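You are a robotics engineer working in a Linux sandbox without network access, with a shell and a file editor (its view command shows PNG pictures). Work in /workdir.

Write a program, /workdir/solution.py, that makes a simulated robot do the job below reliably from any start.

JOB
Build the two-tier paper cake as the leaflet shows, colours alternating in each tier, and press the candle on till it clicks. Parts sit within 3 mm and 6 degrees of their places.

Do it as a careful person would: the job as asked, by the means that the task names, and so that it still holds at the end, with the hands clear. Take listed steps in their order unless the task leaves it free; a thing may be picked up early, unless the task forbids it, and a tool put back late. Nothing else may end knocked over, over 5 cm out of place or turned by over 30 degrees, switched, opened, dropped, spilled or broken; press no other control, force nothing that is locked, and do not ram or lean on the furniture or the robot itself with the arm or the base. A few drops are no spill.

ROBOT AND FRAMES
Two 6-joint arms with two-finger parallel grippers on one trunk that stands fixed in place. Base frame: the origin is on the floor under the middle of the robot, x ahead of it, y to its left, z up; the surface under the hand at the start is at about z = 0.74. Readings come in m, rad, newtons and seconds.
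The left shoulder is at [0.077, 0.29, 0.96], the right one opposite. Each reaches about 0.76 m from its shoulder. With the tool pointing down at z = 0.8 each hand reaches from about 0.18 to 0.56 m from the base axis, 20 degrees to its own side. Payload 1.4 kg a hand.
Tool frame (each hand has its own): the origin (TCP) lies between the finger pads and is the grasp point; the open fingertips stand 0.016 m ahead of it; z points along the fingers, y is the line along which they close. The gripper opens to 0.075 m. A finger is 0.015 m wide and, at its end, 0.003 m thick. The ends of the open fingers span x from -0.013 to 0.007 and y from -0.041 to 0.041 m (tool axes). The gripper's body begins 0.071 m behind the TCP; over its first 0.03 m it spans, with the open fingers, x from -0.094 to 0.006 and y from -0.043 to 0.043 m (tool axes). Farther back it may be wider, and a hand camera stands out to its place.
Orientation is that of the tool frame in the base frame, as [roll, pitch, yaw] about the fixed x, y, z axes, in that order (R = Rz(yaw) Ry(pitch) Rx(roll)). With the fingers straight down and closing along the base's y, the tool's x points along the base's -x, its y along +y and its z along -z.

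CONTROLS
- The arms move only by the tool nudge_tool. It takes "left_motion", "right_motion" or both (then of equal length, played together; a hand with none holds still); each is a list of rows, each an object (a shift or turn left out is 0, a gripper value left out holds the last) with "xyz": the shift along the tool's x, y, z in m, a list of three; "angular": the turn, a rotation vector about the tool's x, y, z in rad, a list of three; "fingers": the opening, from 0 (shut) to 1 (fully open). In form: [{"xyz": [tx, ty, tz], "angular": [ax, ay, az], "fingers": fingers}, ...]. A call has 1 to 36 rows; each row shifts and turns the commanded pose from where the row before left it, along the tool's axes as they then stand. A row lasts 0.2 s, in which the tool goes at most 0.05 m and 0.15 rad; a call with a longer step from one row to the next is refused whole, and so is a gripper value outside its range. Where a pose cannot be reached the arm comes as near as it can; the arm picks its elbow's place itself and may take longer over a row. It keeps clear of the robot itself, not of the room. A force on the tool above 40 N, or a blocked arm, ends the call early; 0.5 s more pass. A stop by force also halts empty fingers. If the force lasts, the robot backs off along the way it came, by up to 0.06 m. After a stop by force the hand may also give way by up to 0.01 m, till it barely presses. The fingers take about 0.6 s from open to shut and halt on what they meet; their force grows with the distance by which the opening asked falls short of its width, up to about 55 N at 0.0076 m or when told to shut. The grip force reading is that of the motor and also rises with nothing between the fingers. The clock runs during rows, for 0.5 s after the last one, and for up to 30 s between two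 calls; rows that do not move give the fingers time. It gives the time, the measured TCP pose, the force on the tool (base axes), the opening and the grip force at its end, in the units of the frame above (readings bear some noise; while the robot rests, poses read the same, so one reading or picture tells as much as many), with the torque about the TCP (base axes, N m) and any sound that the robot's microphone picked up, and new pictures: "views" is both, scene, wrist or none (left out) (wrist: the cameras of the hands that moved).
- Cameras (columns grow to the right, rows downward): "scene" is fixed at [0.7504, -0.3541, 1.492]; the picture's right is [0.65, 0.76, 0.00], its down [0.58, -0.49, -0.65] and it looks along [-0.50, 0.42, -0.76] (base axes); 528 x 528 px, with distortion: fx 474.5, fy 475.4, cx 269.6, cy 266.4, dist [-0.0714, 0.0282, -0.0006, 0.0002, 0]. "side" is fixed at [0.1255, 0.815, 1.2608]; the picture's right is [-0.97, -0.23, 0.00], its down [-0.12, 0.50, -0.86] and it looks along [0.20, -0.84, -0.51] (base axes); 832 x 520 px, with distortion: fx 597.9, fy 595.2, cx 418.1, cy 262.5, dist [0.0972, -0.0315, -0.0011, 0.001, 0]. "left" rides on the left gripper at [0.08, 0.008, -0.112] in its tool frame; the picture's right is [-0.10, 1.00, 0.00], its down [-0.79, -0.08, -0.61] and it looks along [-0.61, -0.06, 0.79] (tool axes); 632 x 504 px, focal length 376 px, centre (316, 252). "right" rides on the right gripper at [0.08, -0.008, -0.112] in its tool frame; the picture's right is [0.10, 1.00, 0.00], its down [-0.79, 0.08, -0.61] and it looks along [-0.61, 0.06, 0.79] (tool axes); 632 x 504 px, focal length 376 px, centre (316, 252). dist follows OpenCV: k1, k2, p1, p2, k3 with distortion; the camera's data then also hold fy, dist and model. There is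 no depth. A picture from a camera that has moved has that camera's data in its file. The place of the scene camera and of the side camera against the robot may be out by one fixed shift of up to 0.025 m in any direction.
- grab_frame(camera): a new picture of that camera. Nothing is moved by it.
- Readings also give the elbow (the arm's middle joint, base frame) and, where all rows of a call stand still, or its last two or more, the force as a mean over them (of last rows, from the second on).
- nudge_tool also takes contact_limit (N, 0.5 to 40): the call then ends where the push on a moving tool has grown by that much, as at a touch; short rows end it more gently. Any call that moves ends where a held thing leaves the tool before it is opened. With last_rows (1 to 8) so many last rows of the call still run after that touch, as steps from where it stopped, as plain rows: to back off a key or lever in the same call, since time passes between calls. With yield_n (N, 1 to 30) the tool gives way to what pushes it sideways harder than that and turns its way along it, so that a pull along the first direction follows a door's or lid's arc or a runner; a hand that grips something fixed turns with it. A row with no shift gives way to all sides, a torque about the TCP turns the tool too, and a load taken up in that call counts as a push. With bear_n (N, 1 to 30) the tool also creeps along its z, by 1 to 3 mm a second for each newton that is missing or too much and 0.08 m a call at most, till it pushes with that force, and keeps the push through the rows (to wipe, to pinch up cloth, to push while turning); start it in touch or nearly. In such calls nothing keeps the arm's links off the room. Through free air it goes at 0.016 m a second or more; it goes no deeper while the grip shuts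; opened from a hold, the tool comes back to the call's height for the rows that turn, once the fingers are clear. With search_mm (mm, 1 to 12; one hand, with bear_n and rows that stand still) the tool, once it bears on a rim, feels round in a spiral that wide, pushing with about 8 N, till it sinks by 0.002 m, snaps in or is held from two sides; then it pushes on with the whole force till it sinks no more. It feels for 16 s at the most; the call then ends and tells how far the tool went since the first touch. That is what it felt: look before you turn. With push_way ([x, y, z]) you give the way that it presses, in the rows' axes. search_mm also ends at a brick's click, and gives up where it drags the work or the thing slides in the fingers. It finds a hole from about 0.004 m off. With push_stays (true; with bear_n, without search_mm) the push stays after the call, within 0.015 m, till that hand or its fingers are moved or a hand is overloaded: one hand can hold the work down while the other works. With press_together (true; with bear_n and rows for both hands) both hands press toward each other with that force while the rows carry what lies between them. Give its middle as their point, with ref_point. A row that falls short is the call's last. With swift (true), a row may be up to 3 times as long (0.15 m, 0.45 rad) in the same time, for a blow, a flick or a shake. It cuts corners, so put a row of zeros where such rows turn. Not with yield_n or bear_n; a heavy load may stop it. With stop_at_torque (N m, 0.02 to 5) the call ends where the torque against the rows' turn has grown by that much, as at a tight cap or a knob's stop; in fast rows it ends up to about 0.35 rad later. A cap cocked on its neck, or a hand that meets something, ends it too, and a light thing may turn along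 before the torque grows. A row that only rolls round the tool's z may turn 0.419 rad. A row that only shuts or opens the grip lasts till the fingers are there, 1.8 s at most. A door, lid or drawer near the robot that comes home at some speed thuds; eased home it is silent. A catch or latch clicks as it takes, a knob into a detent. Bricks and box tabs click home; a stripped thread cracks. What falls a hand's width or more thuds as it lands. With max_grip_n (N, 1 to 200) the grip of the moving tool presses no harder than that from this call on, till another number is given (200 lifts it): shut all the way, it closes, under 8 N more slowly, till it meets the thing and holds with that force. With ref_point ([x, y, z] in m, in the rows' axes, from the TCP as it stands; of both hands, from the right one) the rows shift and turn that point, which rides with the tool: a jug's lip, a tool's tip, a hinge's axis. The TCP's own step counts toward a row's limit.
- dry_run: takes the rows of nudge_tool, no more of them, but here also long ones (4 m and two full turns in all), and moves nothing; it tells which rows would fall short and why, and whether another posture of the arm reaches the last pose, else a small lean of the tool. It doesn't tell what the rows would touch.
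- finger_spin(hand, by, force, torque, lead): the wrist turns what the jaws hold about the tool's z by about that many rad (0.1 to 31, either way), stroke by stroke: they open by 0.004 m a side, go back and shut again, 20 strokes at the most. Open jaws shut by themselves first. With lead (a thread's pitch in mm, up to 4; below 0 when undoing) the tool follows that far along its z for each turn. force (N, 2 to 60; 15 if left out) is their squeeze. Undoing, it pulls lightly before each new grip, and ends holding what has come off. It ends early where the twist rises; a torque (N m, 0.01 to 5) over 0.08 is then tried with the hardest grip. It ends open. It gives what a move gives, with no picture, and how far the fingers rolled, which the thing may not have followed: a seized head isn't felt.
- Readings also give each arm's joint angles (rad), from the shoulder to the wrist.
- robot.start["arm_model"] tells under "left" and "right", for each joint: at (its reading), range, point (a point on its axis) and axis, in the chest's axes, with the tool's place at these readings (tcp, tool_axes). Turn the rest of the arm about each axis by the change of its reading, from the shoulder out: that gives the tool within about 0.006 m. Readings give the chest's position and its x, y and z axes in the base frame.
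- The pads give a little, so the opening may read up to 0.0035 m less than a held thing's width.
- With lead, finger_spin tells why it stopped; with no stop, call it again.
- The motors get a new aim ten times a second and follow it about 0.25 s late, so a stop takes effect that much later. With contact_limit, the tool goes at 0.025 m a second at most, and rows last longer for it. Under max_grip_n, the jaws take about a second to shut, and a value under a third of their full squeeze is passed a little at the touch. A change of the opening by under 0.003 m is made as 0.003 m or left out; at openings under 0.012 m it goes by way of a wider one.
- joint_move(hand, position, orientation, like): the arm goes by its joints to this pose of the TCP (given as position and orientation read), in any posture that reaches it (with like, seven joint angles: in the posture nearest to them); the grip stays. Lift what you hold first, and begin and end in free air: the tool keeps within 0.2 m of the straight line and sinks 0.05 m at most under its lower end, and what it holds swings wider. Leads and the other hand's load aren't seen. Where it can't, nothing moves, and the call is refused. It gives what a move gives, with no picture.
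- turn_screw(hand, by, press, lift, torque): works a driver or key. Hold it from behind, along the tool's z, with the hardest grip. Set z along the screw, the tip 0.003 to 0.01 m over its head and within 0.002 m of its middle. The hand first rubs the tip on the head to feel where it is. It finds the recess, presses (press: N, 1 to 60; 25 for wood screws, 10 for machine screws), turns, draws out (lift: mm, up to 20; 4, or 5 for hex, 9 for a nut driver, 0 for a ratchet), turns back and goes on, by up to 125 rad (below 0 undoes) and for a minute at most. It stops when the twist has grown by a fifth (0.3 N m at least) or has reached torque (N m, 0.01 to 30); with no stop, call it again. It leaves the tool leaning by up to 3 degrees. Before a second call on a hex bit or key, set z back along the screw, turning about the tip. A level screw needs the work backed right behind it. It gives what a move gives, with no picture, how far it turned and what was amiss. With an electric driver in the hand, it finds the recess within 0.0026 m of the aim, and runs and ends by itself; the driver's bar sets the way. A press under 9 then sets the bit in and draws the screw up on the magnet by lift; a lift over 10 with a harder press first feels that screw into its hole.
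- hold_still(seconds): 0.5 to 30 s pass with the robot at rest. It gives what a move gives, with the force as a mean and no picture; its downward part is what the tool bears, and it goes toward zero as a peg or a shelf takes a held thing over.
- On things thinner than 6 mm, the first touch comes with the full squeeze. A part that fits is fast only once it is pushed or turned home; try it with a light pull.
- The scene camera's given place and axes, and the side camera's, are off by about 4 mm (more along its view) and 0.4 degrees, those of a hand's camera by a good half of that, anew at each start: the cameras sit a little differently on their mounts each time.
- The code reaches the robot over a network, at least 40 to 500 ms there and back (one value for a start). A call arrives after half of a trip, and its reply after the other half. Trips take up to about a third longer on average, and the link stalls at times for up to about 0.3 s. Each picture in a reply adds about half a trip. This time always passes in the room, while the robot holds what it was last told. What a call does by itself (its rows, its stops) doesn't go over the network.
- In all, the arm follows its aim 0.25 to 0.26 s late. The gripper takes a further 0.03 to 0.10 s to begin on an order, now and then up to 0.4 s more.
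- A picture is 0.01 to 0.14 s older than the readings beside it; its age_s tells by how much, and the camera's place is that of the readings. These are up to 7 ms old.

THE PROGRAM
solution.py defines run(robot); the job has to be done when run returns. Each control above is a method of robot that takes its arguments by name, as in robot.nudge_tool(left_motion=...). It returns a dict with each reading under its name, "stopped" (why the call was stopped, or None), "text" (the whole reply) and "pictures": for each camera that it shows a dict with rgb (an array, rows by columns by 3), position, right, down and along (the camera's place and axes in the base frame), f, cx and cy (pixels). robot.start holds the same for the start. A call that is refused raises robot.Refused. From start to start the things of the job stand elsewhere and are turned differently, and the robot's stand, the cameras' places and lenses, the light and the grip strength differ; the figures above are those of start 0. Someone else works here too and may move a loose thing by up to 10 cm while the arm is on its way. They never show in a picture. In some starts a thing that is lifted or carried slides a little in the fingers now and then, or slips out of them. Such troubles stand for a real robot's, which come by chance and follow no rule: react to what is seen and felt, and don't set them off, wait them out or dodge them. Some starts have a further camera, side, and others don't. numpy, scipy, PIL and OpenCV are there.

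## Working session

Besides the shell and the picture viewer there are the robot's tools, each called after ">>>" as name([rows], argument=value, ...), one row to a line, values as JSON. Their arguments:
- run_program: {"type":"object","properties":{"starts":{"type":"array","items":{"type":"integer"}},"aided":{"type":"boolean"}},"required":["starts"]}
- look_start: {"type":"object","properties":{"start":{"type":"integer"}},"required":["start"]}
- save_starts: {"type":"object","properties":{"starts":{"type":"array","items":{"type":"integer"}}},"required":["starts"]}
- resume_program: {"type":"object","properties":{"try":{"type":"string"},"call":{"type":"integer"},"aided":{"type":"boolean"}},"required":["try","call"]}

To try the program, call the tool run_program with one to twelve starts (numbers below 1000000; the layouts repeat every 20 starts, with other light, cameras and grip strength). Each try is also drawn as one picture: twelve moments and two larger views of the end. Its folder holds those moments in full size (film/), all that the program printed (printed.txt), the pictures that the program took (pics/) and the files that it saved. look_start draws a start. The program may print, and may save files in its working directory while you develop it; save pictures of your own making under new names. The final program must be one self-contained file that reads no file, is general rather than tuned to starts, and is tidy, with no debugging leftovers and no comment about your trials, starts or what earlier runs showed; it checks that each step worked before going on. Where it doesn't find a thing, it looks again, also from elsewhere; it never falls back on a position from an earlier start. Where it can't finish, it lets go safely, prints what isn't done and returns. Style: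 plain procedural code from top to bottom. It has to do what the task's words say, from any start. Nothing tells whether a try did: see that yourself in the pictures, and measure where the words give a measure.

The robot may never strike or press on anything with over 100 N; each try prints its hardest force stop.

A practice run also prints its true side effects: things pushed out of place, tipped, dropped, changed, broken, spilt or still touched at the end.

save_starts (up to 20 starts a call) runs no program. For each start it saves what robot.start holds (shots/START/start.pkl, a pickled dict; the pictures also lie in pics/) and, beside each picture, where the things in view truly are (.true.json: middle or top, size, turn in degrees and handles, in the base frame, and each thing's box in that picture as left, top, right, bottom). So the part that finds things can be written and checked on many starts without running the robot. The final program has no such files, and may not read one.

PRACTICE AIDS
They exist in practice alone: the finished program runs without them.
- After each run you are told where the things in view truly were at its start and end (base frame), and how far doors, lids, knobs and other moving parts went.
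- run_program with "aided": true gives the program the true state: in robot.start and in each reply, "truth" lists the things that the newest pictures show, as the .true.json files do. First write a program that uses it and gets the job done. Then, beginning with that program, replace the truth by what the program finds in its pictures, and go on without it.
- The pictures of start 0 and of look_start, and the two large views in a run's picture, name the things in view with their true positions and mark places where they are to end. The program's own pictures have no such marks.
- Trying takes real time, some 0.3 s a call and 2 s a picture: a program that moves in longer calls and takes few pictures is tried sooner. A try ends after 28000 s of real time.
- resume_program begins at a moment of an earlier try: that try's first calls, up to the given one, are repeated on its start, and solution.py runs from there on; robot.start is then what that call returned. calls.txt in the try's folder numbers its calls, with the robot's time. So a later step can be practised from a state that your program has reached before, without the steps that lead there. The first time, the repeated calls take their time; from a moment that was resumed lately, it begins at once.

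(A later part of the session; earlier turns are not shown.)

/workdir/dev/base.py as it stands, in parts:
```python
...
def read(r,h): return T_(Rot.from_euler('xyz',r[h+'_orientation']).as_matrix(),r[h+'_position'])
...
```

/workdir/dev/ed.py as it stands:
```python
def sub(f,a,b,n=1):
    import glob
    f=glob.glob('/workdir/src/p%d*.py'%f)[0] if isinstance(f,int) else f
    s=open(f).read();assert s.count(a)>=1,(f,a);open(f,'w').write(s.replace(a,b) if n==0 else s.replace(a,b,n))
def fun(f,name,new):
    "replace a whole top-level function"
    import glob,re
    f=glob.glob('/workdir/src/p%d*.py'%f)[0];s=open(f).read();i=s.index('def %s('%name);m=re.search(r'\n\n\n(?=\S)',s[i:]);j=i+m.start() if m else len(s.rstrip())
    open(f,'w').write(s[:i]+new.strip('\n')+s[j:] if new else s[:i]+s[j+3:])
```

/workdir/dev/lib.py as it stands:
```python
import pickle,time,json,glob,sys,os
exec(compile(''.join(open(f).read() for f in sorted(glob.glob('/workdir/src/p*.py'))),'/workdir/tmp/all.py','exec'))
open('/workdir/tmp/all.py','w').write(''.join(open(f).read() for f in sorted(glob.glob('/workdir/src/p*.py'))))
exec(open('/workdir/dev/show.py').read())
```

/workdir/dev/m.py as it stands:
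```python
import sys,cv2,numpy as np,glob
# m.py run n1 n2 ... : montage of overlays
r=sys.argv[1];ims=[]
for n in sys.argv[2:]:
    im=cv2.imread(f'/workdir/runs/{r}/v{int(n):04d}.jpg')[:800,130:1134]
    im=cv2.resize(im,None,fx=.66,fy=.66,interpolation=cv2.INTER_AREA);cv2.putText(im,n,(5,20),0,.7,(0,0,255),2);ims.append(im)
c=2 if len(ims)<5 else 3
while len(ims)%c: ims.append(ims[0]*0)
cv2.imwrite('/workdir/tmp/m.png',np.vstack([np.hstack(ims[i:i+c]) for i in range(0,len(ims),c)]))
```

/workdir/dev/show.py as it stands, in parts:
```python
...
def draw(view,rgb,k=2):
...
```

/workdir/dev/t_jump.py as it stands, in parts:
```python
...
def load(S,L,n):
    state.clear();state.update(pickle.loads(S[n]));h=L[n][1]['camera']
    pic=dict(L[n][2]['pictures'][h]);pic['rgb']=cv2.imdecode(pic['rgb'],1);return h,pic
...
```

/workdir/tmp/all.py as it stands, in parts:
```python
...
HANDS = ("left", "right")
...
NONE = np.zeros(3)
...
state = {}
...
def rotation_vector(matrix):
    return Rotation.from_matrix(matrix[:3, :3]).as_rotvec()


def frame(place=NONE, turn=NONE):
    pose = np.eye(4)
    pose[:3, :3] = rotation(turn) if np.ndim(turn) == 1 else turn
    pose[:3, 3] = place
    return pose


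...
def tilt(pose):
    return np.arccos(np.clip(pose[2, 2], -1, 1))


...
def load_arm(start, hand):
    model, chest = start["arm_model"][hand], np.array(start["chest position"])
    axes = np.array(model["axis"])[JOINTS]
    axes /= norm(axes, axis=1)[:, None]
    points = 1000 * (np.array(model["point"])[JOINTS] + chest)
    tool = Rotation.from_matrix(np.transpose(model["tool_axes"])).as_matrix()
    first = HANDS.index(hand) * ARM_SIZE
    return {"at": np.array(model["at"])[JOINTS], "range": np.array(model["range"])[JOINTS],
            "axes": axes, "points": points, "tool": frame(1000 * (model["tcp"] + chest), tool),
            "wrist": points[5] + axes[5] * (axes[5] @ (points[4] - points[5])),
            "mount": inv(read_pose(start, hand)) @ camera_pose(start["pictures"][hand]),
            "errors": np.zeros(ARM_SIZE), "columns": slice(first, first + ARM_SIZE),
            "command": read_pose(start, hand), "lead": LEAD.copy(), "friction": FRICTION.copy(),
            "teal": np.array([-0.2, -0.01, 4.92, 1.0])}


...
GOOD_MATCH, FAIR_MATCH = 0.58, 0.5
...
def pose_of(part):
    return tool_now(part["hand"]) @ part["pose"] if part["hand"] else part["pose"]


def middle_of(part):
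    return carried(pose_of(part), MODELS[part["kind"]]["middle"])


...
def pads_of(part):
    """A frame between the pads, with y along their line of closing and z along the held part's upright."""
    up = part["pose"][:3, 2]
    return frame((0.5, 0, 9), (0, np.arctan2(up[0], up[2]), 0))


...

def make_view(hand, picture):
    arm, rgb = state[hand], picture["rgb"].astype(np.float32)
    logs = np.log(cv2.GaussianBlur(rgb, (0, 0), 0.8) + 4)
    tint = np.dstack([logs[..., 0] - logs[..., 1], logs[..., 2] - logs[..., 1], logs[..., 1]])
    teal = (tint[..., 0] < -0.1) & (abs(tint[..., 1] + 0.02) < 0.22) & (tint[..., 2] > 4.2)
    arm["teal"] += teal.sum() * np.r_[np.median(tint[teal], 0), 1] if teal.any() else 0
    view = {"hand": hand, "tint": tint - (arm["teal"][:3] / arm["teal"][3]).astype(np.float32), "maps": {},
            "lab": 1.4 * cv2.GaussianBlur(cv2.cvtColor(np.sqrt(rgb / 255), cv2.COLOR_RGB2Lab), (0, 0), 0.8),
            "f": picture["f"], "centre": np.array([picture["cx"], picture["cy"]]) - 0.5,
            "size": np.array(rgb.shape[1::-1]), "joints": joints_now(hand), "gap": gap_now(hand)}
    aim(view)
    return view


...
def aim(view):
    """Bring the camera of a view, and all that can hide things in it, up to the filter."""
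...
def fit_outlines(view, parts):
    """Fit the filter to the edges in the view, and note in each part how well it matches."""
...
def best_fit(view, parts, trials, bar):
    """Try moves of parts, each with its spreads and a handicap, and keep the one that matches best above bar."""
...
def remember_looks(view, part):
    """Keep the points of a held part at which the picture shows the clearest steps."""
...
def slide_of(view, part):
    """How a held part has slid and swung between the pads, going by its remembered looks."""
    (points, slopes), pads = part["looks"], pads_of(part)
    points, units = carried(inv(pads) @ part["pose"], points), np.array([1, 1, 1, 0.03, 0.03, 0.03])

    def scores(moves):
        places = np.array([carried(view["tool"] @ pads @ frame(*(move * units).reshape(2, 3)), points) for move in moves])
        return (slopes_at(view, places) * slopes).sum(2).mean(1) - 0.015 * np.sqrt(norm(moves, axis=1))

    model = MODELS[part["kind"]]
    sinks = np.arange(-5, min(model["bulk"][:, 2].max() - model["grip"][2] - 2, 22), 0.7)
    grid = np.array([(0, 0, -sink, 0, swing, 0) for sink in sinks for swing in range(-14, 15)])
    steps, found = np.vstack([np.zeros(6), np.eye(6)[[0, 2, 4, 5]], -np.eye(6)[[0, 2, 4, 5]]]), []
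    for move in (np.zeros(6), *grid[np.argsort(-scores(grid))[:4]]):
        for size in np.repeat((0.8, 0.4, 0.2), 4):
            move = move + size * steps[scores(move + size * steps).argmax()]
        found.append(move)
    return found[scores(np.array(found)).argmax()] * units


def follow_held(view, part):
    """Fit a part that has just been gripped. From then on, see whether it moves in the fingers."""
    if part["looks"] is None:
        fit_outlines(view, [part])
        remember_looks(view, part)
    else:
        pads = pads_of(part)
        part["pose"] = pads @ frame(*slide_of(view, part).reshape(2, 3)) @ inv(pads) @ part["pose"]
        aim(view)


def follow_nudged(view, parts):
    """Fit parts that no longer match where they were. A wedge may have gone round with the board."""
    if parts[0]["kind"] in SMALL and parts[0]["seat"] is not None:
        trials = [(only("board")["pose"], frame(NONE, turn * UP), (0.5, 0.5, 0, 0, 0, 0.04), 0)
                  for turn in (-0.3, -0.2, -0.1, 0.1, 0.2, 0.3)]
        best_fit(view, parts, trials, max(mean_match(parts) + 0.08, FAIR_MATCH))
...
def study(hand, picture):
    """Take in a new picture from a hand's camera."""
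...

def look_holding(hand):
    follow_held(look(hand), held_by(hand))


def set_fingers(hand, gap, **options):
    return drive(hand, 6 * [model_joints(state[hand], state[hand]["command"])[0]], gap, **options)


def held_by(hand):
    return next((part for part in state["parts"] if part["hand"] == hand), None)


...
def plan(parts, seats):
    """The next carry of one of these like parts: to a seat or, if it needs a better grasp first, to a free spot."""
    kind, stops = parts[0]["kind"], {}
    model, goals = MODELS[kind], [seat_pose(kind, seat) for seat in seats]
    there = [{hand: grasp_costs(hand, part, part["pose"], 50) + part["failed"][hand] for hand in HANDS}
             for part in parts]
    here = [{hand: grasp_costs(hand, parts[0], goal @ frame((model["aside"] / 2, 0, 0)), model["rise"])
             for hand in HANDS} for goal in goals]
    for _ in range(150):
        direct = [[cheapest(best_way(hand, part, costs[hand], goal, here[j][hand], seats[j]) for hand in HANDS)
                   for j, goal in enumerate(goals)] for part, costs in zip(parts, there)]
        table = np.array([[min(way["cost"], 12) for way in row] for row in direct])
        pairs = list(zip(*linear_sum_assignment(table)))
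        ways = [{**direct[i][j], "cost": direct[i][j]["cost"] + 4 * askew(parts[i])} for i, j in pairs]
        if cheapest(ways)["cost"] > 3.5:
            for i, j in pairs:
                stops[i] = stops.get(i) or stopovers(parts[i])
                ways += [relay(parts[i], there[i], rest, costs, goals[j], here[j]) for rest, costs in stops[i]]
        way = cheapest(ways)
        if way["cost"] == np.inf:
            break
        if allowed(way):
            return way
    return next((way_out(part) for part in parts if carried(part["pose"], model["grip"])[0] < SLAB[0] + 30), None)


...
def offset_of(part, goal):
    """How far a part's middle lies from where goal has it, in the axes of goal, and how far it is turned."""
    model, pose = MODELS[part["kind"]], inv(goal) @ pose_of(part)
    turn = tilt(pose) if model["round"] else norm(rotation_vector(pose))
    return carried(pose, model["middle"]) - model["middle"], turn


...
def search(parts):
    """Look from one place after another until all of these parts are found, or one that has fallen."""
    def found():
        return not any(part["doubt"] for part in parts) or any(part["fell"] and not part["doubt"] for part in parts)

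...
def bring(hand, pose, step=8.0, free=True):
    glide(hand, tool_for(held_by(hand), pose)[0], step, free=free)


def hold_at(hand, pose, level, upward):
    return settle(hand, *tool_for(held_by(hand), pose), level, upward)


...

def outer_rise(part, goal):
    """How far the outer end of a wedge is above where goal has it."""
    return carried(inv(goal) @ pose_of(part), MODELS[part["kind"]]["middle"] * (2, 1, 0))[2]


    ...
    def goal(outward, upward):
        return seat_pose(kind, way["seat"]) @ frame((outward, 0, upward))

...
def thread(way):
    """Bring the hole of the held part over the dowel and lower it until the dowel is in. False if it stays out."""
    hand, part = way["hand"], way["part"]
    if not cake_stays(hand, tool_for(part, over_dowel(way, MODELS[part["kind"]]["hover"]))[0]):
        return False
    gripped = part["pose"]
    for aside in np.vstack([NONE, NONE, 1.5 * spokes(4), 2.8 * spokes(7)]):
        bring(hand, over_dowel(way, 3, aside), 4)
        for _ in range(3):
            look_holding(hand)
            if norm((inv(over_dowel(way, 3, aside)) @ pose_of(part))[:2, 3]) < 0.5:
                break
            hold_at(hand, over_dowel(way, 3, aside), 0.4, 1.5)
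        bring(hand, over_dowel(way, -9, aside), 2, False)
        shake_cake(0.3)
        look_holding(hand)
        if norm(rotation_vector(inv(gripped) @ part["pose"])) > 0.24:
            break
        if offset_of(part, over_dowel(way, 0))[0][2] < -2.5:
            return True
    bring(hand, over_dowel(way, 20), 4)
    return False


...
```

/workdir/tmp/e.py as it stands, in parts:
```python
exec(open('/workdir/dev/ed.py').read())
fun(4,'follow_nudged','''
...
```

```bash
cd /workdir; cat > tmp/e1.py <<'E'
exec(open('/workdir/dev/ed.py').read())
sub(4,'''def make_view(hand, picture):
''','''def tray_tint(arm, tint):
    """The tray's tint in a hand's camera: the least red of the tints that fill much of its first pictures."""
    if len(arm["tints"]) < 30000:
        samples = tint[::8, ::8].reshape(-1, 3)
        arm["tints"] = np.vstack([arm["tints"], samples[samples[:, 2] > np.percentile(samples[:, 2], 80) - 1.2]])
    samples = arm["tints"]
    counts = cv2.GaussianBlur(np.histogram2d(samples[:, 0], samples[:, 1], 100, 2 * [(-1, 1)])[0], (0, 0), 1.5)
    peaks = np.argwhere((counts == cv2.dilate(counts, np.ones((5, 5)))) & (counts > 0.1 * counts.max()))
    return np.median(samples[(abs(samples[:, :2] - (peaks[0] / 50 - 0.99)) < 0.1).all(1)], 0)


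def make_view(hand, picture):
''')
sub(4,'''    teal = (tint[..., 0] < -0.1) & (abs(tint[..., 1] + 0.02) < 0.22) & (tint[..., 2] > 4.2)
    arm["teal"] += teal.sum() * np.r_[np.median(tint[teal], 0), 1] if teal.any() else 0
    view = {"hand": hand, "tint": tint - (arm["teal"][:3] / arm["teal"][3]).astype(np.float32), "maps": {},
''','''    view = {"hand": hand, "tint": tint - tray_tint(arm, tint), "maps": {},
''')
sub(3,'''"teal": np.array([-0.2, -0.01, 4.92, 1.0])}''','''"tints": np.zeros((0, 3), np.float32)}''')
E
python3 tmp/e1.py; cat >> dev/lib.py <<'E'
_tray_tint=tray_tint
def tray_tint(arm,tint): return _tray_tint(arm,tint) if 'tints' in arm else (arm['teal'][:3]/arm['teal'][3]).astype(np.float32)
E
cat > dev/t_cast4.py <<'E'
exec(open('/workdir/dev/lib.py').read())
np.set_printoptions(precision=2,suppress=True,linewidth=200);rows=[]
for d in sorted(glob.glob('/workdir/runs/02[5-9]*')+glob.glob('/workdir/runs/03*')):
    try: L=pickle.load(open(d+'/log.pkl','rb'));E=pickle.loads(pickle.load(open(d+'/states.pkl','rb'))['end'])
    except Exception: continue
    for h in HANDS:
        arm={'tints':np.zeros((0,3),np.float32)};ref=E[h]['teal'][:3]/E[h]['teal'][3];o=[]
        for p in [r['pictures'][h]['rgb'] for _,_,r in L if h in r.get('pictures',{})][:11]:
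            logs=np.log(cv2.GaussianBlur(cv2.imdecode(p,1).astype(np.float32),(0,0),0.8)+4)
            o.append(tray_tint(arm,np.dstack([logs[...,0]-logs[...,1],logs[...,2]-logs[...,1],logs[...,1]]))-ref)
        o=np.array(o);rows.append((np.abs(o[:,:2]).max(),d[-12:],h,o[0],o[-1],len(arm['tints'])))
print(np.percentile([r[4] for r in rows],[1,50,99],axis=0))
for r in sorted(rows,key=lambda r:-r[0])[:7]: print(*r)
E
python3 dev/t_cast4.py; grep -n "PLAN" runs/034_start246/trace.txt | cut -c1-100 | tail -12
```

```text
[[-0.01 -0.   -0.11]
 [-0.    0.   -0.  ]
 [ 0.    0.01  0.08]]
0.2778840779823789 034_start270 right [-0.28  0.09  0.02] [-0.27  0.09 -0.02] 31850
0.011123198278608394 032_start220 left [-0.01  0.01  0.19] [-0.    0.01  0.03] 32452
0.010755919918389117 033_start253 right [-0.01  0.01 -0.06] [-0.    0.    0.01] 30700
0.009930170923476755 032_start233 right [-0.01  0.01  0.07] [-0.01  0.01  0.08] 31227
0.009431886387158792 034_start280 left [-0.    0.01  0.17] [-0.    0.01  0.08] 32909
0.009425879329235422 034_start277 left [-0.    0.01  0.19] [-0.    0.01  0.05] 30684
0.009422027609032772 033_start259 left [0.   0.01 0.09] [-0.    0.   -0.01] 30522
567: 634 1398.6 PLAN right brown#6 seat None lean -26 spin 120 cost 5.90 cpu 8.1
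590: 661 1466.9 PLAN left brown#6 seat None lean 0 spin 60 cost 6.43 cpu 8.1
613: 687 1536.2 PLAN right brown#6 seat None lean -26 spin 345 cost 6.34 cpu 7.9
636: 714 1603.1 PLAN left brown#6 seat None lean 0 spin 225 cost 6.75 cpu 7.9
659: 741 1675.8 PLAN right brown#6 seat None lean -26 spin 120 cost 7.07 cpu 8.3
682: 768 1745.7 PLAN left brown#6 seat None lean 0 spin 30 cost 7.42 cpu 7.9
705: 794 1812.2 PLAN right brown#6 seat None lean 18 spin 285 cost 6.38 cpu 8.0
728: 821 1882.8 PLAN right brown#6 seat None lean 18 spin 285 cost 7.61 cpu 7.7
751: 848 1954.0 PLAN right brown#6 seat None lean -18 spin 135 cost 7.68 cpu 7.7
774: 875 2022.8 PLAN left brown#6 seat None lean 0 spin 210 cost 7.79 cpu 7.4
797: 902 2093.6 PLAN left brown#6 seat None lean 0 spin 60 cost 8.60 cpu 7.5
820: 929 2160.9 PLAN right brown#6 seat None lean -26 spin 315 cost 8.64 cpu 7.3
```

```bash
cd /workdir; grep -n "PLAN\|!!" runs/034_start246/trace.txt | cut -c1-130 | sed -n '7,22p'; awk '$1>=240 && $1<=335' runs/034_start246/trace.txt | cut -c1-170 | head -80
```

```text
203: 220  400.2 PLAN left brown#5 seat 315 lean 0 spin 270 cost 0.59 cpu 1.4
235: 251  470.1 PLAN left brown#6 seat 45 lean 0 spin 300 cost 0.58 cpu 0.7
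299: 329  623.0 PLAN left brown#6 seat None lean 0 spin 315 cost 3.01 cpu 8.7
383: 422  837.2 PLAN left brown#6 seat None lean 0 spin 75 cost 3.41 cpu 8.3
406: 449  909.7 PLAN left brown#6 seat None lean 0 spin 225 cost 3.66 cpu 7.8
429: 475  981.2 PLAN left brown#6 seat None lean 0 spin 75 cost 4.48 cpu 8.0
452: 502 1052.8 PLAN right brown#6 seat None lean -26 spin 120 cost 4.57 cpu 8.2
475: 529 1122.1 PLAN left brown#6 seat None lean 0 spin 225 cost 4.72 cpu 7.8
498: 555 1194.3 PLAN right brown#6 seat None lean -26 spin 345 cost 5.32 cpu 8.1
521: 582 1260.8 PLAN left brown#6 seat None lean 0 spin 30 cost 5.46 cpu 7.8
544: 608 1327.0 PLAN left brown#6 seat None lean 0 spin 225 cost 5.73 cpu 8.2
567: 634 1398.6 PLAN right brown#6 seat None lean -26 spin 120 cost 5.90 cpu 8.1
590: 661 1466.9 PLAN left brown#6 seat None lean 0 spin 60 cost 6.43 cpu 8.1
613: 687 1536.2 PLAN right brown#6 seat None lean -26 spin 345 cost 6.34 cpu 7.9
636: 714 1603.1 PLAN left brown#6 seat None lean 0 spin 225 cost 6.75 cpu 7.9
659: 741 1675.8 PLAN right brown#6 seat None lean -26 spin 120 cost 7.07 cpu 8.3
 241  451.6 settle True 3 [-0.4 -0.4 -1.7  0.3  0.2 -0. ]
 242  453.6 glide z813 [-0.2 -0.6  0.2  0.1 -0.  -0. ] F [1.1, -0.5, 0.2] gap 19.0
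 243  453.6 look left 0:0.74 1:0.81 2:0.80 3:0.85 4:0.79 7:0.55? 8:0.71 9:0.81 16:0.73 held [  1.8 -69.6  57.2] [-126.9 -127.3   -0.2]
 243  453.6 RISE brown -1.0 [-0.4 -1.  -1. ]
 246  458.1 settle True 3 [ 0.2 -0.3 -0.6  0.3 -0.3 -0.7]
 248  462.1 glide z859 [-0.   0.1  1.   0.   0.   0. ] F [3.0, -2.2, -0.2] gap 31.9
 249  462.1 look left 0:0.72 1:0.83 2:0.79 3:0.78 4:0.83 5:0.67 7:0.51? 8:0.69 9:0.81 11:0.71 16:0.71 
 249  462.1 SEATED 1:0.8/1.2 2:1.4/3.5 3:1.6/1.2 4:0.6/0.8 5:1.2/0.5 7:0.8/1.2 8:0.3/1.0 misfits [7]
 249  462.1 INSPECT
 250  470.1 travel left [431.  98. 907.] [-0.5  0.6  4.7  0.  -0.7 -0.1] q [0.43 0.8  0.98 1.35 1.51 0.56]
 251  470.1 look left 0:0.78 1:0.85 2:0.80 3:0.78 4:0.76 5:0.79 7:0.75 8:0.66 9:0.81 11:0.72 12:0.75 16:0.71 
 251  470.1 SEATED 1:1.0/1.2 2:1.5/2.1 3:1.2/1.0 4:0.9/0.3 5:1.3/0.1 7:0.2/0.5 8:0.2/0.3 misfits []
 251  470.1 PLAN left brown#6 seat 45 lean 0 spin 300 cost 0.58 cpu 0.7
 252  478.0 travel left [340. 356. 853.] [-0.8 -0.9 -0.1 -0.1  0.2 -0.7] q [-0.39  0.14  2.19  0.72  1.57  1.75]
 253  478.0 look left 6:0.74 
 254  480.7 glide z820 [ 1.3  1.   0.6 -0.1 -0.2  0.3] F [0.0, -0.2, 1.1] gap 35.3
 255  480.7 look left 6:0.73 
 255  480.7 settle True 0 [ 1.4  0.4  0.5 -0.1 -0.1  0.3]
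 256  482.8 glide z803 [ 0.1  0.4  0.5 -0.1 -0.1 -0.1] F [1.3, 0.5, -0.1] gap 35.3
 257  482.8 look left 6:0.70 
 257  482.8 settle True 0 [-0.  -0.1  0.3 -0.1 -0.1 -0.1]
 259  485.9 look left  held [ 34.7 -59.7  58.4] [ 90.  155.8   0. ]
 260  488.3 glide z823 [-0.5 -0.3 -0.5  0.1 -0.1  0. ] F [0.3, -0.4, -2.4] gap 19.2
 260  488.3 PICK True gap 19.2 9.3
 262  497.0 travel left [488. 165. 875.] [-1.9  0.2 -3.3 -0.   0.5  0.5] q [0.3  0.92 0.91 1.23 1.56 0.12]
 263  497.0 look left 0:0.81 1:0.85 2:0.76 3:0.84 4:0.71 5:0.72 7:0.75 8:0.69 16:0.73 held [ 35.  -60.6  57.7] [ -89.8 -155.7   -0.5]
 264  499.2 glide z861 [-0.1  0.9 -0.2  0.1 -0.  -0.1] F [0.6, -0.7, -0.8] gap 19.2
 265  499.2 look left 0:0.80 1:0.85 2:0.77 3:0.85 4:0.76 5:0.75 7:0.79 8:0.69 16:0.72 held [ 35.  -60.6  57.7] [ -89.8 -155.7   -0.5]
 265  499.2 settle True 0 [-0.4  1.   0.2  0.1  0.  -0.1]
 266  502.1 glide z834 [ 8.7 -1.4  7.  -0.4 -2.3 -0.1] F [2.6, 0.5, 2.7] gap 19.4
 267  505.1 glide z827 [10.7  0.5  1.4 -0.3 -2.9 -0.1] F [0.3, -0.6, 0.5] gap 19.0
 268  505.1 look left 0:0.67 2:0.37 3:0.19? 4:0.71 5:0.71 7:0.48 16:0.73 held [ 34.9 -60.6  57.7] [ -89.8 -155.7   -0.5]
 275  516.1 settle False 7 [10.1 -1.   1.8 -0.2 -1.8  0.1]
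 276  518.5 glide z814 [10.5 -1.   4.  -0.4 -2.8  0.1] F [-1.5, 0.8, -0.2] gap 19.0
 277  518.5 look left 0:0.47 2:0.33 3:0.12? 4:0.69 5:0.72 7:0.47 8:0.14 16:0.75 held [ 34.9 -60.6  57.7] [ -89.8 -155.7   -0.5]
 277  518.5 RISE brown 3.9 [  6.7 -11.4   2.6]
 278  522.2 glide z861 [-0.4  1.1 -0.8  0.3  0.1  0.1] F [-0.9, 0.0, -1.1] gap 19.0
 279  522.2 look left 0:0.55? 1:0.48 2:0.68 3:0.75 4:0.43? 5:0.59 7:0.44 8:0.11 16:0.75 held [ 34.9 -60.6  57.7] [ -89.8 -155.7   -0.5]
 281  527.1 settle True 2 [-0.2  0.1 -1.2 -0.1  0.2 -0. ]
 282  529.3 glide z830 [ 4.4  0.1  4.2 -0.1 -1.   0.1] F [0.2, 0.7, 1.4] gap 19.0
 283  531.9 glide z823 [11.8  2.8  5.1  0.6 -2.8  0. ] F [-0.5, 1.6, 0.9] gap 19.0
 284  531.9 look left 0:0.11? 2:0.02 3:0.55 4:0.41? 5:0.61 8:0.04 held [ 51.1 -60.8  36.5] [ -79.8 -137.2   16. ]
 291  542.2 settle False 7 [-4.2  1.9 -2.2  0.3  1.   0.1]
 292  544.2 glide z810 [ 1.2  0.6  3.5  0.  -0.2  0.1] F [0.5, 0.7, 2.1] gap 19.0
 293  544.2 look left 0:0.30? 1:0.06 2:0.11 3:0.27? 4:0.16? 5:0.34? 8:0.10 16:0.04 held [ 51.1 -60.8  36.5] [ -79.8 -137.2   16. ]
 293  544.2 RISE brown 2.1 [ 0.5 -1.6  2. ]
 300  554.7 settle False 7 [ 1.2  0.4  1.5  0.  -0.1  0.1]
 302  558.9 glide z858 [-0.1 -0.2  0.4 -0.1 -0.3  0. ] F [-0.4, 0.9, -0.3] gap 31.9
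 303  558.9 look left 0:0.29? 2:0.12? 3:0.08? 4:0.70 5:0.20? 6:0.13? 16:0.75 
 303  558.9 SEATED 1:3.3/4.7 2:0.9/1.1 3:11.0/11.2 4:12.5/3.6 5:3.4/3.2 6:1.5/2.3 7:3.1/4.1 8:2.8/4.0 misfits [1, 2, 3, 4, 5, 6, 7, 8]
 303  558.9 INSPECT
 304  563.6 travel left [428.  97. 907.] [-0.2  0.3 -0.6  0.2 -0.   0.1] q [0.43 0.81 0.99 1.35 1.51 0.57]
 305  563.6 look left 0:0.19? 1:0.84 2:0.78 3:0.60 4:0.74 5:0.73 6:0.10? 7:0.67 8:0.77 9:0.81 11:0.73 12:0.77 16:0.70 
 306  569.0 travel left [355. 149. 885.] [-3.4  0.8 -3.1  0.4  1.1  0.4] q [ 0.44  0.06  2.16  0.47  1.44 -0.2 ]
 307  569.0 look left 0:0.41 1:0.78 2:0.80 3:0.71 4:0.74 5:0.66 6:0.11? 7:0.65 8:0.68 9:0.74 11:0.72 13:0.77 14:0.79 16:0.73 
 308  575.1 travel left [355.  58. 885.] [ 0.6  0.3  0.3  0.3  0.1 -0. ] q [0.75 0.33 1.79 0.79 1.93 1.25]
 309  575.1 look left 0:0.25 1:0.83 2:0.73 3:0.79 4:0.61 5:0.71 6:0.19? 7:0.59 8:0.73 12:0.73 16:0.77 
 310  581.9 travel left [399. 132. 903.] [-0.3 -0.4  0.6  0.2 -0.4  0.1] q [ 0.5   0.43  1.58  0.96  1.5  -0.56]
 311  581.9 look left 0:0.58 1:0.80 2:0.80 3:0.82 4:0.71 5:0.63 6:0.11? 7:0.71 8:0.72 12:0.72 15:0.80 16:0.72 
 311  581.9 SEATED 1:3.1/1.8 2:3.6/0.8 3:6.1/4.8 4:0.4/2.5 5:2.1/1.7 7:2.9/0.8 8:4.6/2.6 misfits [1, 2, 3, 7, 8]
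 311  581.9 UNSEATED
 312  586.5 travel left [420. 147. 962.] [-0.7  0.5  0.1  0.  -0.3  0.1] q [0.38 0.6  1.1  1.35 1.56 0.19]
 313  586.5 look left 0:0.42 1:0.82 2:0.80 3:0.80 4:0.80 5:0.73 7:0.71 8:0.74 9:0.81 11:0.75 12:0.77 15:0.79 
 314  591.1 travel left [369.  86. 962.] [-0.5 -0.4 -1.5 -0.   0.1  0.1] q [0.58 0.52 1.23 1.3  1.55 0.27]
 315  591.1 look left 0:0.25 1:0.84 2:0.79 3:0.79 4:0.72 5:0.66 7:0.76 8:0.72 10:0.70 11:0.75 13:0.77 14:0.79 15:0.82 16:0.73 
 316  596.4 travel left [311. 264. 965.] [-0.2  1.1  0.4  0.1 -0.1  0. ] q [0.1  0.16 1.72 1.27 1.56 0.07]
 317  596.4 look left 0:0.32 1:0.80 2:0.81 3:0.78 7:0.74 8:0.78 9:0.78 12:0.76 
 318  602.2 travel left [429. 264. 962.] [-0.6  0.2  0.   0.1 -0.   0.1] q [0.08 0.54 1.2  1.32 1.56 0.06]
 319  602.2 look left 0:0.40 1:0.78 2:0.80 3:0.82 4:0.73 5:0.74 7:0.72 8:0.73 16:0.72 
 321  608.1 travel left [250. 440. 960.] [-1.1  0.1 -0.7  0.   0.3  0.2] q [-0.57  0.03  1.86  1.16  1.57 -0.54]
 323  611.8 travel right [ 310. -148.  964.] [-0.6 -0.7 -0.2  0.1  0.1 -0.1] q [0.5  0.35 1.51 1.41 1.5  0.22]
 324  611.8 look right 0:0.48 1:0.83 3:0.83 8:0.68 9:0.77 10:0.52 11:0.67 12:0.68 13:0.75 14:0.79 15:0.68 16:0.60 
 325  617.5 travel right [ 408. -155.  956.] [-0.7  1.8  2.2  0.2 -0.4  0.3] q [0.38 0.49 1.29 1.27 1.55 0.19]
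 326  617.5 look right 0:0.42 1:0.85 2:0.80 4:0.79 5:0.72 7:0.75 9:0.78 10:0.59 11:0.73 12:0.72 14:0.84 15:0.78 16:0.68 
 328  623.0 travel right [ 250. -122.  964.] [-0.9 -0.3 -0.8 -0.2  0.5 -0.2] q [0.7  0.24 1.65 1.38 1.5  0.22]
 329  623.0 look right 0:0.56 2:0.85 6:0.71 7:0.78 9:0.82 10:0.71 11:0.69 12:0.72 13:0.67 14:0.62 
 329  623.0 PLAN left brown#6 seat None lean 0 spin 315 cost 3.01 cpu 8.7
 331  637.2 travel right [ 250. -360.  960.] [ 0.3  1.6 -1.3  0.   0.   0.3] q [-0.23 -0.14  2.05  1.26  1.54 -0.21]
 333  643.3 travel left [373.  39. 895.] [-1.2  1.4 -2.7  0.3  0.3 -0. ] q [ 0.66  0.61  1.35  1.05  1.4  -0.21]
 334  643.3 look left 0:0.19 1:0.85 2:0.79 4:0.76 5:0.69 7:0.72 9:0.83 11:0.77 12:0.74 15:0.78 
```

```bash
cd /workdir; python3 dev/m.py 034_start246 251 265 268 279 305 315
```

```text
(no output)
```

View /workdir/tmp/m.png

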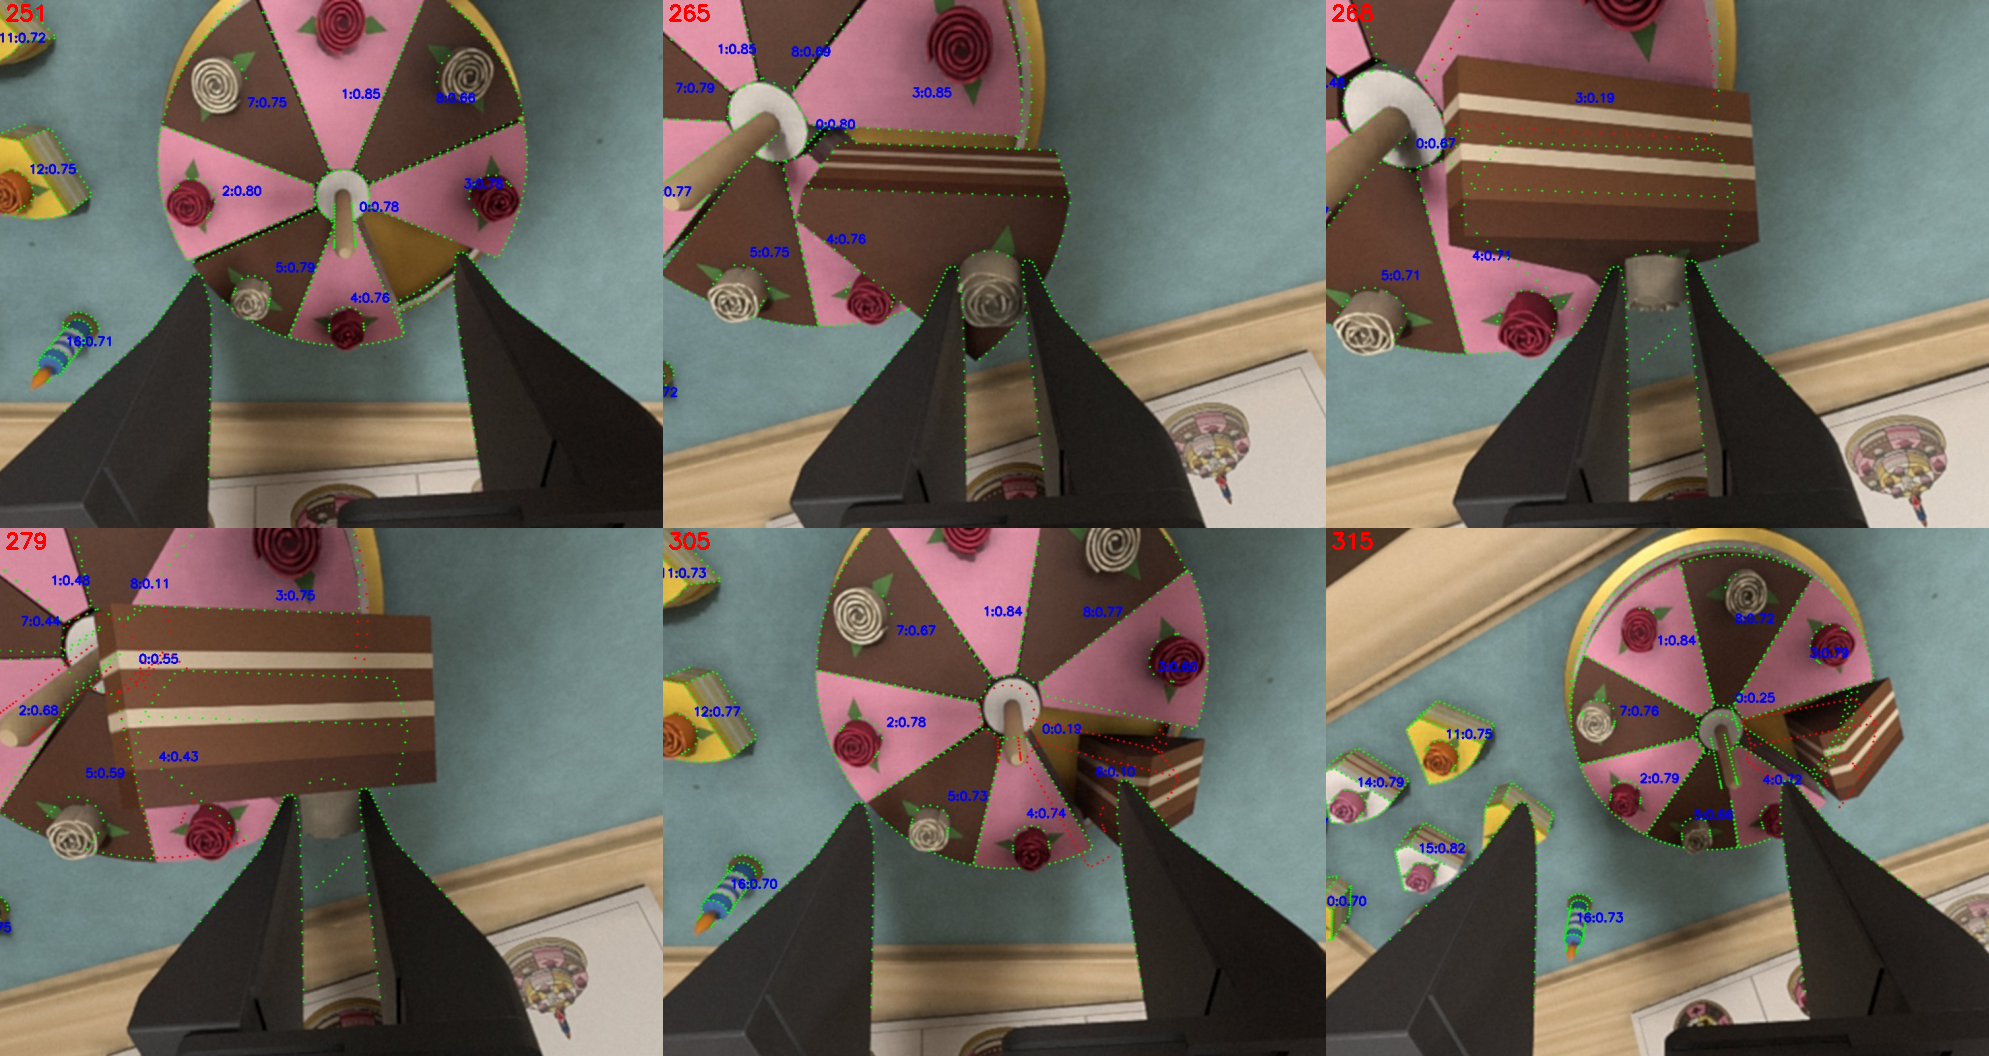

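```bash
cd /workdir; sed -n 58,93p src/p2*.py; cat > tmp/q.py <<'E'
exec(open('/workdir/dev/lib.py').read())
np.set_printoptions(precision=1,suppress=True,linewidth=200)
d='/workdir/runs/034_start246';S=pickle.load(open(d+'/states.pkl','rb'));L=pickle.load(open(d+'/log.pkl','rb'))
for n in (251,265,268):
    T=L[n][2]['truth'];c=[1e3*np.array(t['centre']) for t in T if 'drum' in t['name']][0]
    print(n,c)
    for t in T:
        v=1e3*np.array(t['centre'])-c
        if 'large' in t['name'] and norm(v[:2])<85: print('  ',t['name'][6:11],'r %.1f ang %.1f z %.1f'%(norm(v[:2]),np.degrees(np.arctan2(v[1],v[0])),v[2]+c[2]),{k:t[k] for k in t if k in('tilt','turn','yaw','turned','turn_deg')})
print(T[0])
for n in (266,): print(L[n][1])
E
python3 tmp/q.py | cut -c1-900
```

```text
    return np.vstack([walls, (0, 0, 1, high), (0, 0, -1, -low)])


def cylinder(radius, low, high, x=0.0, count=12):
    return prism(radius * spokes(count) + (x, 0, 0), low, high)


def wedge_model(colour, tip, corner, radius, height, rose_x):
    rose, rose_top = colour + " rose", height + 13.7
    bend = ((radius - corner[0]) ** 2 + corner[1] ** 2) / (2 * (radius - corner[0]))
    half, count = np.arcsin(corner[1] / bend), round(radius / 4.3)
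    edges = circle(bend, height, count, (-1, 0), 0, colour, radius - bend, half)
    edges += line((tip[0], -tip[1], height), (*tip, height), 3, (1, 0, 0), NONE, colour)
    edges += circle(9.3, height, 16, (0, 1), 1, rose, rose_x)
    faces = patch([3], rose_top, 4, rose, rose_x) + patch([6.5], rose_top, 8, rose, rose_x)
    faces += patch([radius + 5], height, 5, colour, half=0.35, sign=-1)
    for side in (-1, 1):
        a, b = np.array([tip[0], side * tip[1], 0]), np.array([corner[0], side * corner[1], 0])
        out = side * skew(UP) @ (b - a) / norm(b - a)
        top = height * UP
        edges += line(a + top, b + top, count, -out, NONE, colour) + line(a, b, count, UP, out, "any")
        for foot in (a, b):
            edges += line(foot, foot + top, 6, (0.6 * radius, 0, 0) - foot, NONE, "any")
        for share in np.linspace(0.1, 0.92, 8):
            point = a + share * (b - a) + top
            faces += [np.r_[point - 3.5 * out, COLOUR[colour]], np.r_[point + 4 * out, -COLOUR[colour]]]
    outline = np.vstack([(*tip, 0), (tip[0], -tip[1], 0),
                         bend * spokes(5, half * 1.25) + (radius - bend, 0, 0)])
    return {"edges": np.array(edges), "faces": np.array(faces), "round": False,
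            "posts": [(rose_x, 9.3, height + 2, rose_top - 2, 3, rose)],
            "solids": [prism(outline, 0, height), cylinder(9, height, rose_top, rose_x)],
            "bulk": np.array([(rose_x, 9, rose_top), (0.67 * radius, 1.15 * corner[1], height - 4),
                              (0.33 * radius, 18, height - 4)]),
            "middle": np.array([(tip[0] + radius) / 2, 0, height / 2]), "size": radius * 0.53,
            "grip": np.array([rose_x, 0, height + 2.5]), "width": 18.0, "height": height,
            "aside": 2 + radius / 10, "rise": 60.0}
251 [441. 109. 804.]
   pink  r 50.0 ang -90.0 z 784.0 {'yaw': -90.0, 'tilt': 0}
   pink  r 50.0 ang 1.1 z 784.0 {'yaw': 0.0, 'tilt': 0}
   brown r 49.5 ang -133.4 z 784.0 {'yaw': -135.0, 'tilt': 0}
   pink  r 49.0 ang 88.8 z 784.0 {'yaw': 90.0, 'tilt': 0}
   brown r 50.2 ang -42.6 z 784.0 {'yaw': -45.0, 'tilt': 0}
   pink  r 49.0 ang -178.8 z 784.0 {'yaw': 179.0, 'tilt': 0}
   brown r 50.2 ang 135.8 z 784.0 {'yaw': 135.0, 'tilt': 0}
265 [441. 109. 804.]
   pink  r 50.0 ang -90.0 z 784.0 {'yaw': -90.0, 'tilt': 0}
   brown r 60.1 ang 47.0 z 831.0 {'yaw': 46.0, 'tilt': 0}
   pink  r 50.0 ang 1.1 z 784.0 {'yaw': 0.0, 'tilt': 0}
   brown r 49.5 ang -133.4 z 784.0 {'yaw': -135.0, 'tilt': 0}
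   pink  r 49.0 ang 88.8 z 784.0 {'yaw': 90.0, 'tilt': 0}
   brown r 50.2 ang -42.6 z 784.0 {'yaw': -45.0, 'tilt': 0}
   pink  r 49.0 ang -178.8 z 784.0 {'yaw': 179.0, 'tilt': 0}
   brown r 50.2 ang 135.8 z 784.0 {'yaw': 135.0, 'tilt': 0}
268 [441. 109. 804.]
   pink  r 51.0 ang -88.9 z 784.0 {'yaw': -88.0, 'tilt': 0}
   brown r 54.7 ang 50.2 z 812.0 {'yaw': 41.0, 'tilt': 46}
   pink  r 50.0 ang 0.0 z 784.0 {'yaw': 0.0, 'tilt': 0}
   brown r 51.0 ang -131.8 z 784.0 {'yaw': -132.0, 'tilt': 0}
   pink  r 48.4 ang 97.1 z 784.0 {'yaw': 95.0, 'tilt': 0}
   brown r 49.5 ang -43.4 z 784.0 {'yaw': -45.0, 'tilt': 0}
   pink  r 50.2 ang -175.4 z 784.0 {'yaw': -176.0, 'tilt': 0}
   brown r 50.4 ang 140.6 z 784.0 {'yaw': 140.0, 'tilt': 0}
{'name': 'gold cake drum', 'centre': [0.441, 0.109, 0.804], 'size': [0.194, 0.194, 0.118], 'yaw': -107.0, 'tilt': 0, 'foot_top_z': [0.745, 0.863]}
{'left_motion': [{'xyz': [0.0062, -0.0039, 0.0214], 'angular': [-0.0002, 0.0292, -0.0038]}, {'xyz': [0.0006, -0.0003, 0.0054], 'angular': [0.0003, -0.0001, -0.0004]}, {'xyz': [0.0006, -0.0004, 0.0054], 'angular': [0.0004, -0.0001, -0.0003]}, {'xyz': [0.0006, -0.0004, 0.0054], 'angular': [0.0003, -0.0001, -0.0003]}, {'xyz': [0.0006, -0.0004, 0.0054], 'angular': [0.0004, -0.0001, -0.0002]}, {'xyz': [-0.0, 0.0, 0.0], 'angular': [0.0, 0.0, -0.0]}, {'xyz': [-0.0, 0.0, 0.0], 'angular': [0.0, 0.0, -0.0]}, {'xyz': [-0.005900000000000001, 0.004200000000000001, -0.0158], 'angular': [-0.0013, -0.0294, 0.0051]}]}
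```

```bash
cd /workdir; time OMP_NUM_THREADS=1 python3 dev/t_hold.py 034_start246 034_start26 034_start273 033_start246 033_start25[2-5] 2>&1 | cut -c1-120
```

```text
pink 170 [0.32 0.4  0.51 0.75]
pink 170 [0.32 0.4  0.51 0.75]
brown 172 [0.13 0.14 0.18 0.78]
yellow 122 [0.41 0.42 0.46 0.74]
white 118 [0.14 0.15 0.18 0.66]
candle 59 [0.69 0.69 0.7  0.78]
board 101 [0.2  0.25 0.35 0.76]
start246 293 brown [  0.04   0.13  11.69   0.18  64.   779.16]
start255 258 brown [  0.13   0.13   0.     0.26   0.   775.73]
start273 705 white [  0.14   0.14   0.     0.19   1.   814.92]
start255 423 white [  0.1    0.15  -2.75   0.28   0.   816.35]
start246 279 brown [ -0.07   0.15  23.38   0.34  63.   822.05]
start246 277 brown [ -0.06   0.15  21.66   2.85  60.   779.17]
start254 262 brown [  0.13   0.15  -2.75   0.06   0.   775.79]
start253 559 white [  0.15   0.15   0.     0.17   0.   815.64]
start273 390 brown [  0.16   0.16   0.     0.12   0.   776.2 ]
start273 381 brown [  0.13   0.16  -2.41   0.17   0.   786.69]
start246 619 white [  0.17   0.17   0.     0.13   0.   826.42]
start252 328 brown [  0.17   0.17   0.     0.1    0.   776.05]
start255 419 white [  0.17   0.17   0.     0.14   0.   827.55]
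start252 360 brown [  0.17   0.17   0.     0.26   1.   776.61]
start254 462 white [  0.18   0.18   0.     0.27   1.   816.88]
start254 254 brown [  0.18   0.18   0.     0.13   0.   786.76]
start246 623 white [  0.16   0.18  -3.09   0.28   1.   816.09]
start273 301 brown [  0.13   0.19  -1.03   0.07   0.   776.29]
start246 433 board [  0.2    0.2    0.     1.97  45.   776.1 ]
start253 329 brown [  0.18   0.2   -0.34   0.19   0.   777.15]
start253 360 brown [  0.17   0.21  -4.47   0.42   1.   776.77]
start246 235 brown [  0.21   0.21   0.     0.29   1.   776.83]
start273 703 white [  0.22   0.22   0.     0.14   0.   826.46]
start273 284 brown [  0.07   0.22   0.34   0.12   0.   779.34]
start263 546 white [  0.17   0.22   2.41   0.18   0.   815.73]
real	3m39.826s
user	3m41.054s
sys	0m1.720s
```

```bash
cd /workdir; cat > tmp/q.py <<'E'
import glob,re,numpy as np
np.set_printoptions(precision=1,suppress=True,linewidth=200);R=[]
for d in sorted(glob.glob('/workdir/runs/03[1-4]*')):
    T=open(d+'/trace.txt').read().split('\n')
    for i,l in enumerate(T[1:-3],1):
        if ' glide' in l and ' glide' in T[i+1] and 'settle' in T[i-1] and 'held' in T[i+2]:
            v=[np.array(re.search(r'\[(.*?)\]',m).group(1).split(),float)[:3] for m in (l,T[i+1])];R.append((np.linalg.norm(v[0]),np.linalg.norm(v[0][:2]),v[0][2],np.linalg.norm(v[1]),d[-12:],l[:70]))
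print(len(R),np.percentile([r[:4] for r in R],[50,90,99],axis=0))
for r in sorted(R)[::-1][:10]: print(r[4:],round(r[3],1))
E
python3 tmp/q.py
```

```text
590 [[ 1.4  1.  -0.1  1.4]
 [ 2.8  1.9  1.2  2.9]
 [ 6.3  3.   4.2  5.3]]
('032_start233', ' 323  675.8 glide z837 [ 5.3 -2.1 10.  -0.6 -1.5  0.1] F [1.1, -0.2, 0') 5.6
('034_start246', ' 266  502.1 glide z834 [ 8.7 -1.4  7.  -0.4 -2.3 -0.1] F [2.6, 0.5, 2.') 10.8
('033_start255', ' 323  686.3 glide z870 [-2.9  1.2 -6.9  0.2  0.9  0.3] F [1.9, -0.8, 0') 2.9
('031_start206', ' 117  221.1 glide z835 [-2.8  0.9 -6.7  0.2  0.5 -0.1] F [-0.2, -0.5, ') 1.0
('034_start273', ' 379  729.4 glide z835 [-2.3  1.3 -6.2  0.4  0.8  0. ] F [3.5, -0.7, -') 2.3
('034_start246', ' 236  445.1 glide z834 [-1.8  2.1 -5.8  0.4  0.3  0.1] F [-0.1, -0.3, ') 1.8
('033_start253', ' 479  993.6 glide z872 [-1.7 -0.4 -6.   0.1  0.5 -0.1] F [-2.1, 0.6, -') 4.7
('033_start255', ' 247  528.8 glide z835 [-1.3  0.9 -5.9  0.4  0.4  0.1] F [1.5, -0.4, -') 1.0
('033_start254', ' 138  278.7 glide z836 [-2.   0.8 -5.7  0.3  0.6 -0.1] F [0.1, 0.1, -1') 0.9
('034_start246', ' 282  529.3 glide z830 [ 4.4  0.1  4.2 -0.1 -1.   0.1] F [0.2, 0.7, 1.') 13.2
```

```bash
cd /workdir; cat > tmp/e1.py <<'E'
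exec(open('/workdir/dev/ed.py').read())
sub(2,'''            "aside": 2 + radius / 10, "rise": 60.0}''','''            "aside": radius / (4 if colour in ("brown", "white") else 8), "rise": 60.0}''')
sub(6,'''goal @ frame((model["aside"] / 2, 0, 0))''','''goal @ frame((0.6 * model["aside"], 0, 0))''')
sub(7,'''        look_holding(hand)
        hold_at(hand, goal(model["aside"], model["height"] + 6), 1.5, 3)
        bring(hand, goal(model["aside"] - 2, over_rim + 7), 6)
''','''        look_holding(hand)
        if has_swung(way):
            break
        hold_at(hand, goal(model["aside"], model["height"] + 6), 1.5, 3)
        bring(hand, goal(model["aside"] - 2, over_rim + 9), 6)
        if offset_of(part, goal(0, over_rim + 9))[0][2] > 5.5:
            continue
''')
sub(7,'''def outer_rise(''','''def has_swung(way):
    """Whether the held part has turned so far between the pads that it has to be gripped anew."""
    return norm(rotation_vector(way["part"]["pose"] @ way["grasp"])) > 0.33


def outer_rise(''')
sub(7,'''    gripped = part["pose"]
''','')
sub(7,'''        if norm(rotation_vector(inv(gripped) @ part["pose"])) > 0.24:
''','''        if has_swung(way):
''')
sub(4,'''    """How a held part has slid and swung between the pads, going by its remembered looks."""''','''    """How a held part has slid and swung between the pads, going by its remembered looks. None if they are gone."""''')
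sub(4,'''    return found[scores(np.array(found)).argmax()] * units
''','''    fits = scores(np.array(found))
    return found[fits.argmax()] * units if fits.max() > 0.25 * np.square(slopes).sum(1).mean() else None
''')
fun(4,'follow_held','''def follow_held(view, part):
    """Fit a part that has just been gripped. From then on, see whether it moves in the fingers."""
    if part["looks"] is None:
        fit_outlines(view, [part])
        remember_looks(view, part)
        return
    pads, slide = pads_of(part), slide_of(view, part)
    if slide is not None:
        part["pose"] = pads @ frame(*slide.reshape(2, 3)) @ inv(pads) @ part["pose"]
        aim(view)
        return
    best_fit(view, [part], [(pads, frame(NONE, (0, swing, 0)), (2, 0.3, 2, 0.03, 0.06, 0.05), 0.03 * abs(swing))
                            for swing in np.arange(-1.2, 1.3, 0.12)], GOOD_MATCH)
    if part["match"]:
        remember_looks(view, part)
''')
E
python3 tmp/e1.py; cat > tmp/q.py <<'E'
exec(open('/workdir/dev/lib.py').read())
np.set_printoptions(precision=1,suppress=True,linewidth=200)
for r,ns in (('034_start246',(265,279)),('033_start246',(313,323,368,424,426,431))):
  d='/workdir/runs/'+r;S=pickle.load(open(d+'/states.pkl','rb'));L=pickle.load(open(d+'/log.pkl','rb'))
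  for n in ns:
    state.clear();state.update(pickle.loads(S[n]));h=L[n][1]['camera'];p=held_by(h)
    pic=dict(L[n][2]['pictures'][h]);pic['rgb']=cv2.imdecode(pic['rgb'],1);v=study(h,pic);t=time.time();s=slide_of(v,p);follow_held(v,p)
    m=middle_of(p);T=[t for t in L[n][2].get('truth',[]) if p['kind'] in t['name'] and norm(1e3*np.array(t['centre'])-m)<45]
    print(r,n,s,p['match'],'tilt',np.degrees(tilt(pose_of(p))).round(1),[t['tilt'] for t in T],round(time.time()-t,1))
    cv2.imwrite('/workdir/tmp/f%d.jpg'%n,draw(v,pic['rgb']))
E
OMP_NUM_THREADS=1 python3 tmp/q.py
```

```text
034_start246 265 [0. 0. 0. 0. 0. 0.] None tilt 0.1 [0] 0.4
034_start246 279 None 0.7264966320507106 tilt 65.8 [63] 1.0
033_start246 313 [-0.2  0.   0.   0.   0.   0. ] None tilt 0.4 [2] 0.4
033_start246 323 [-0.4  0.   0.4  0.   0.1 -0. ] None tilt 2.5 [1] 0.4
033_start246 368 [0.  0.  0.1 0.  0.  0. ] None tilt 0.3 [5] 0.4
033_start246 424 None None tilt 9.2 [13] 1.0
033_start246 426 [ 0.2  0.  -0.6  0.  -0.1  0.1] None tilt 13.7 [25] 0.4
033_start246 431 [0. 0. 0. 0. 0. 0.] None tilt 0.6 [47] 0.5
```

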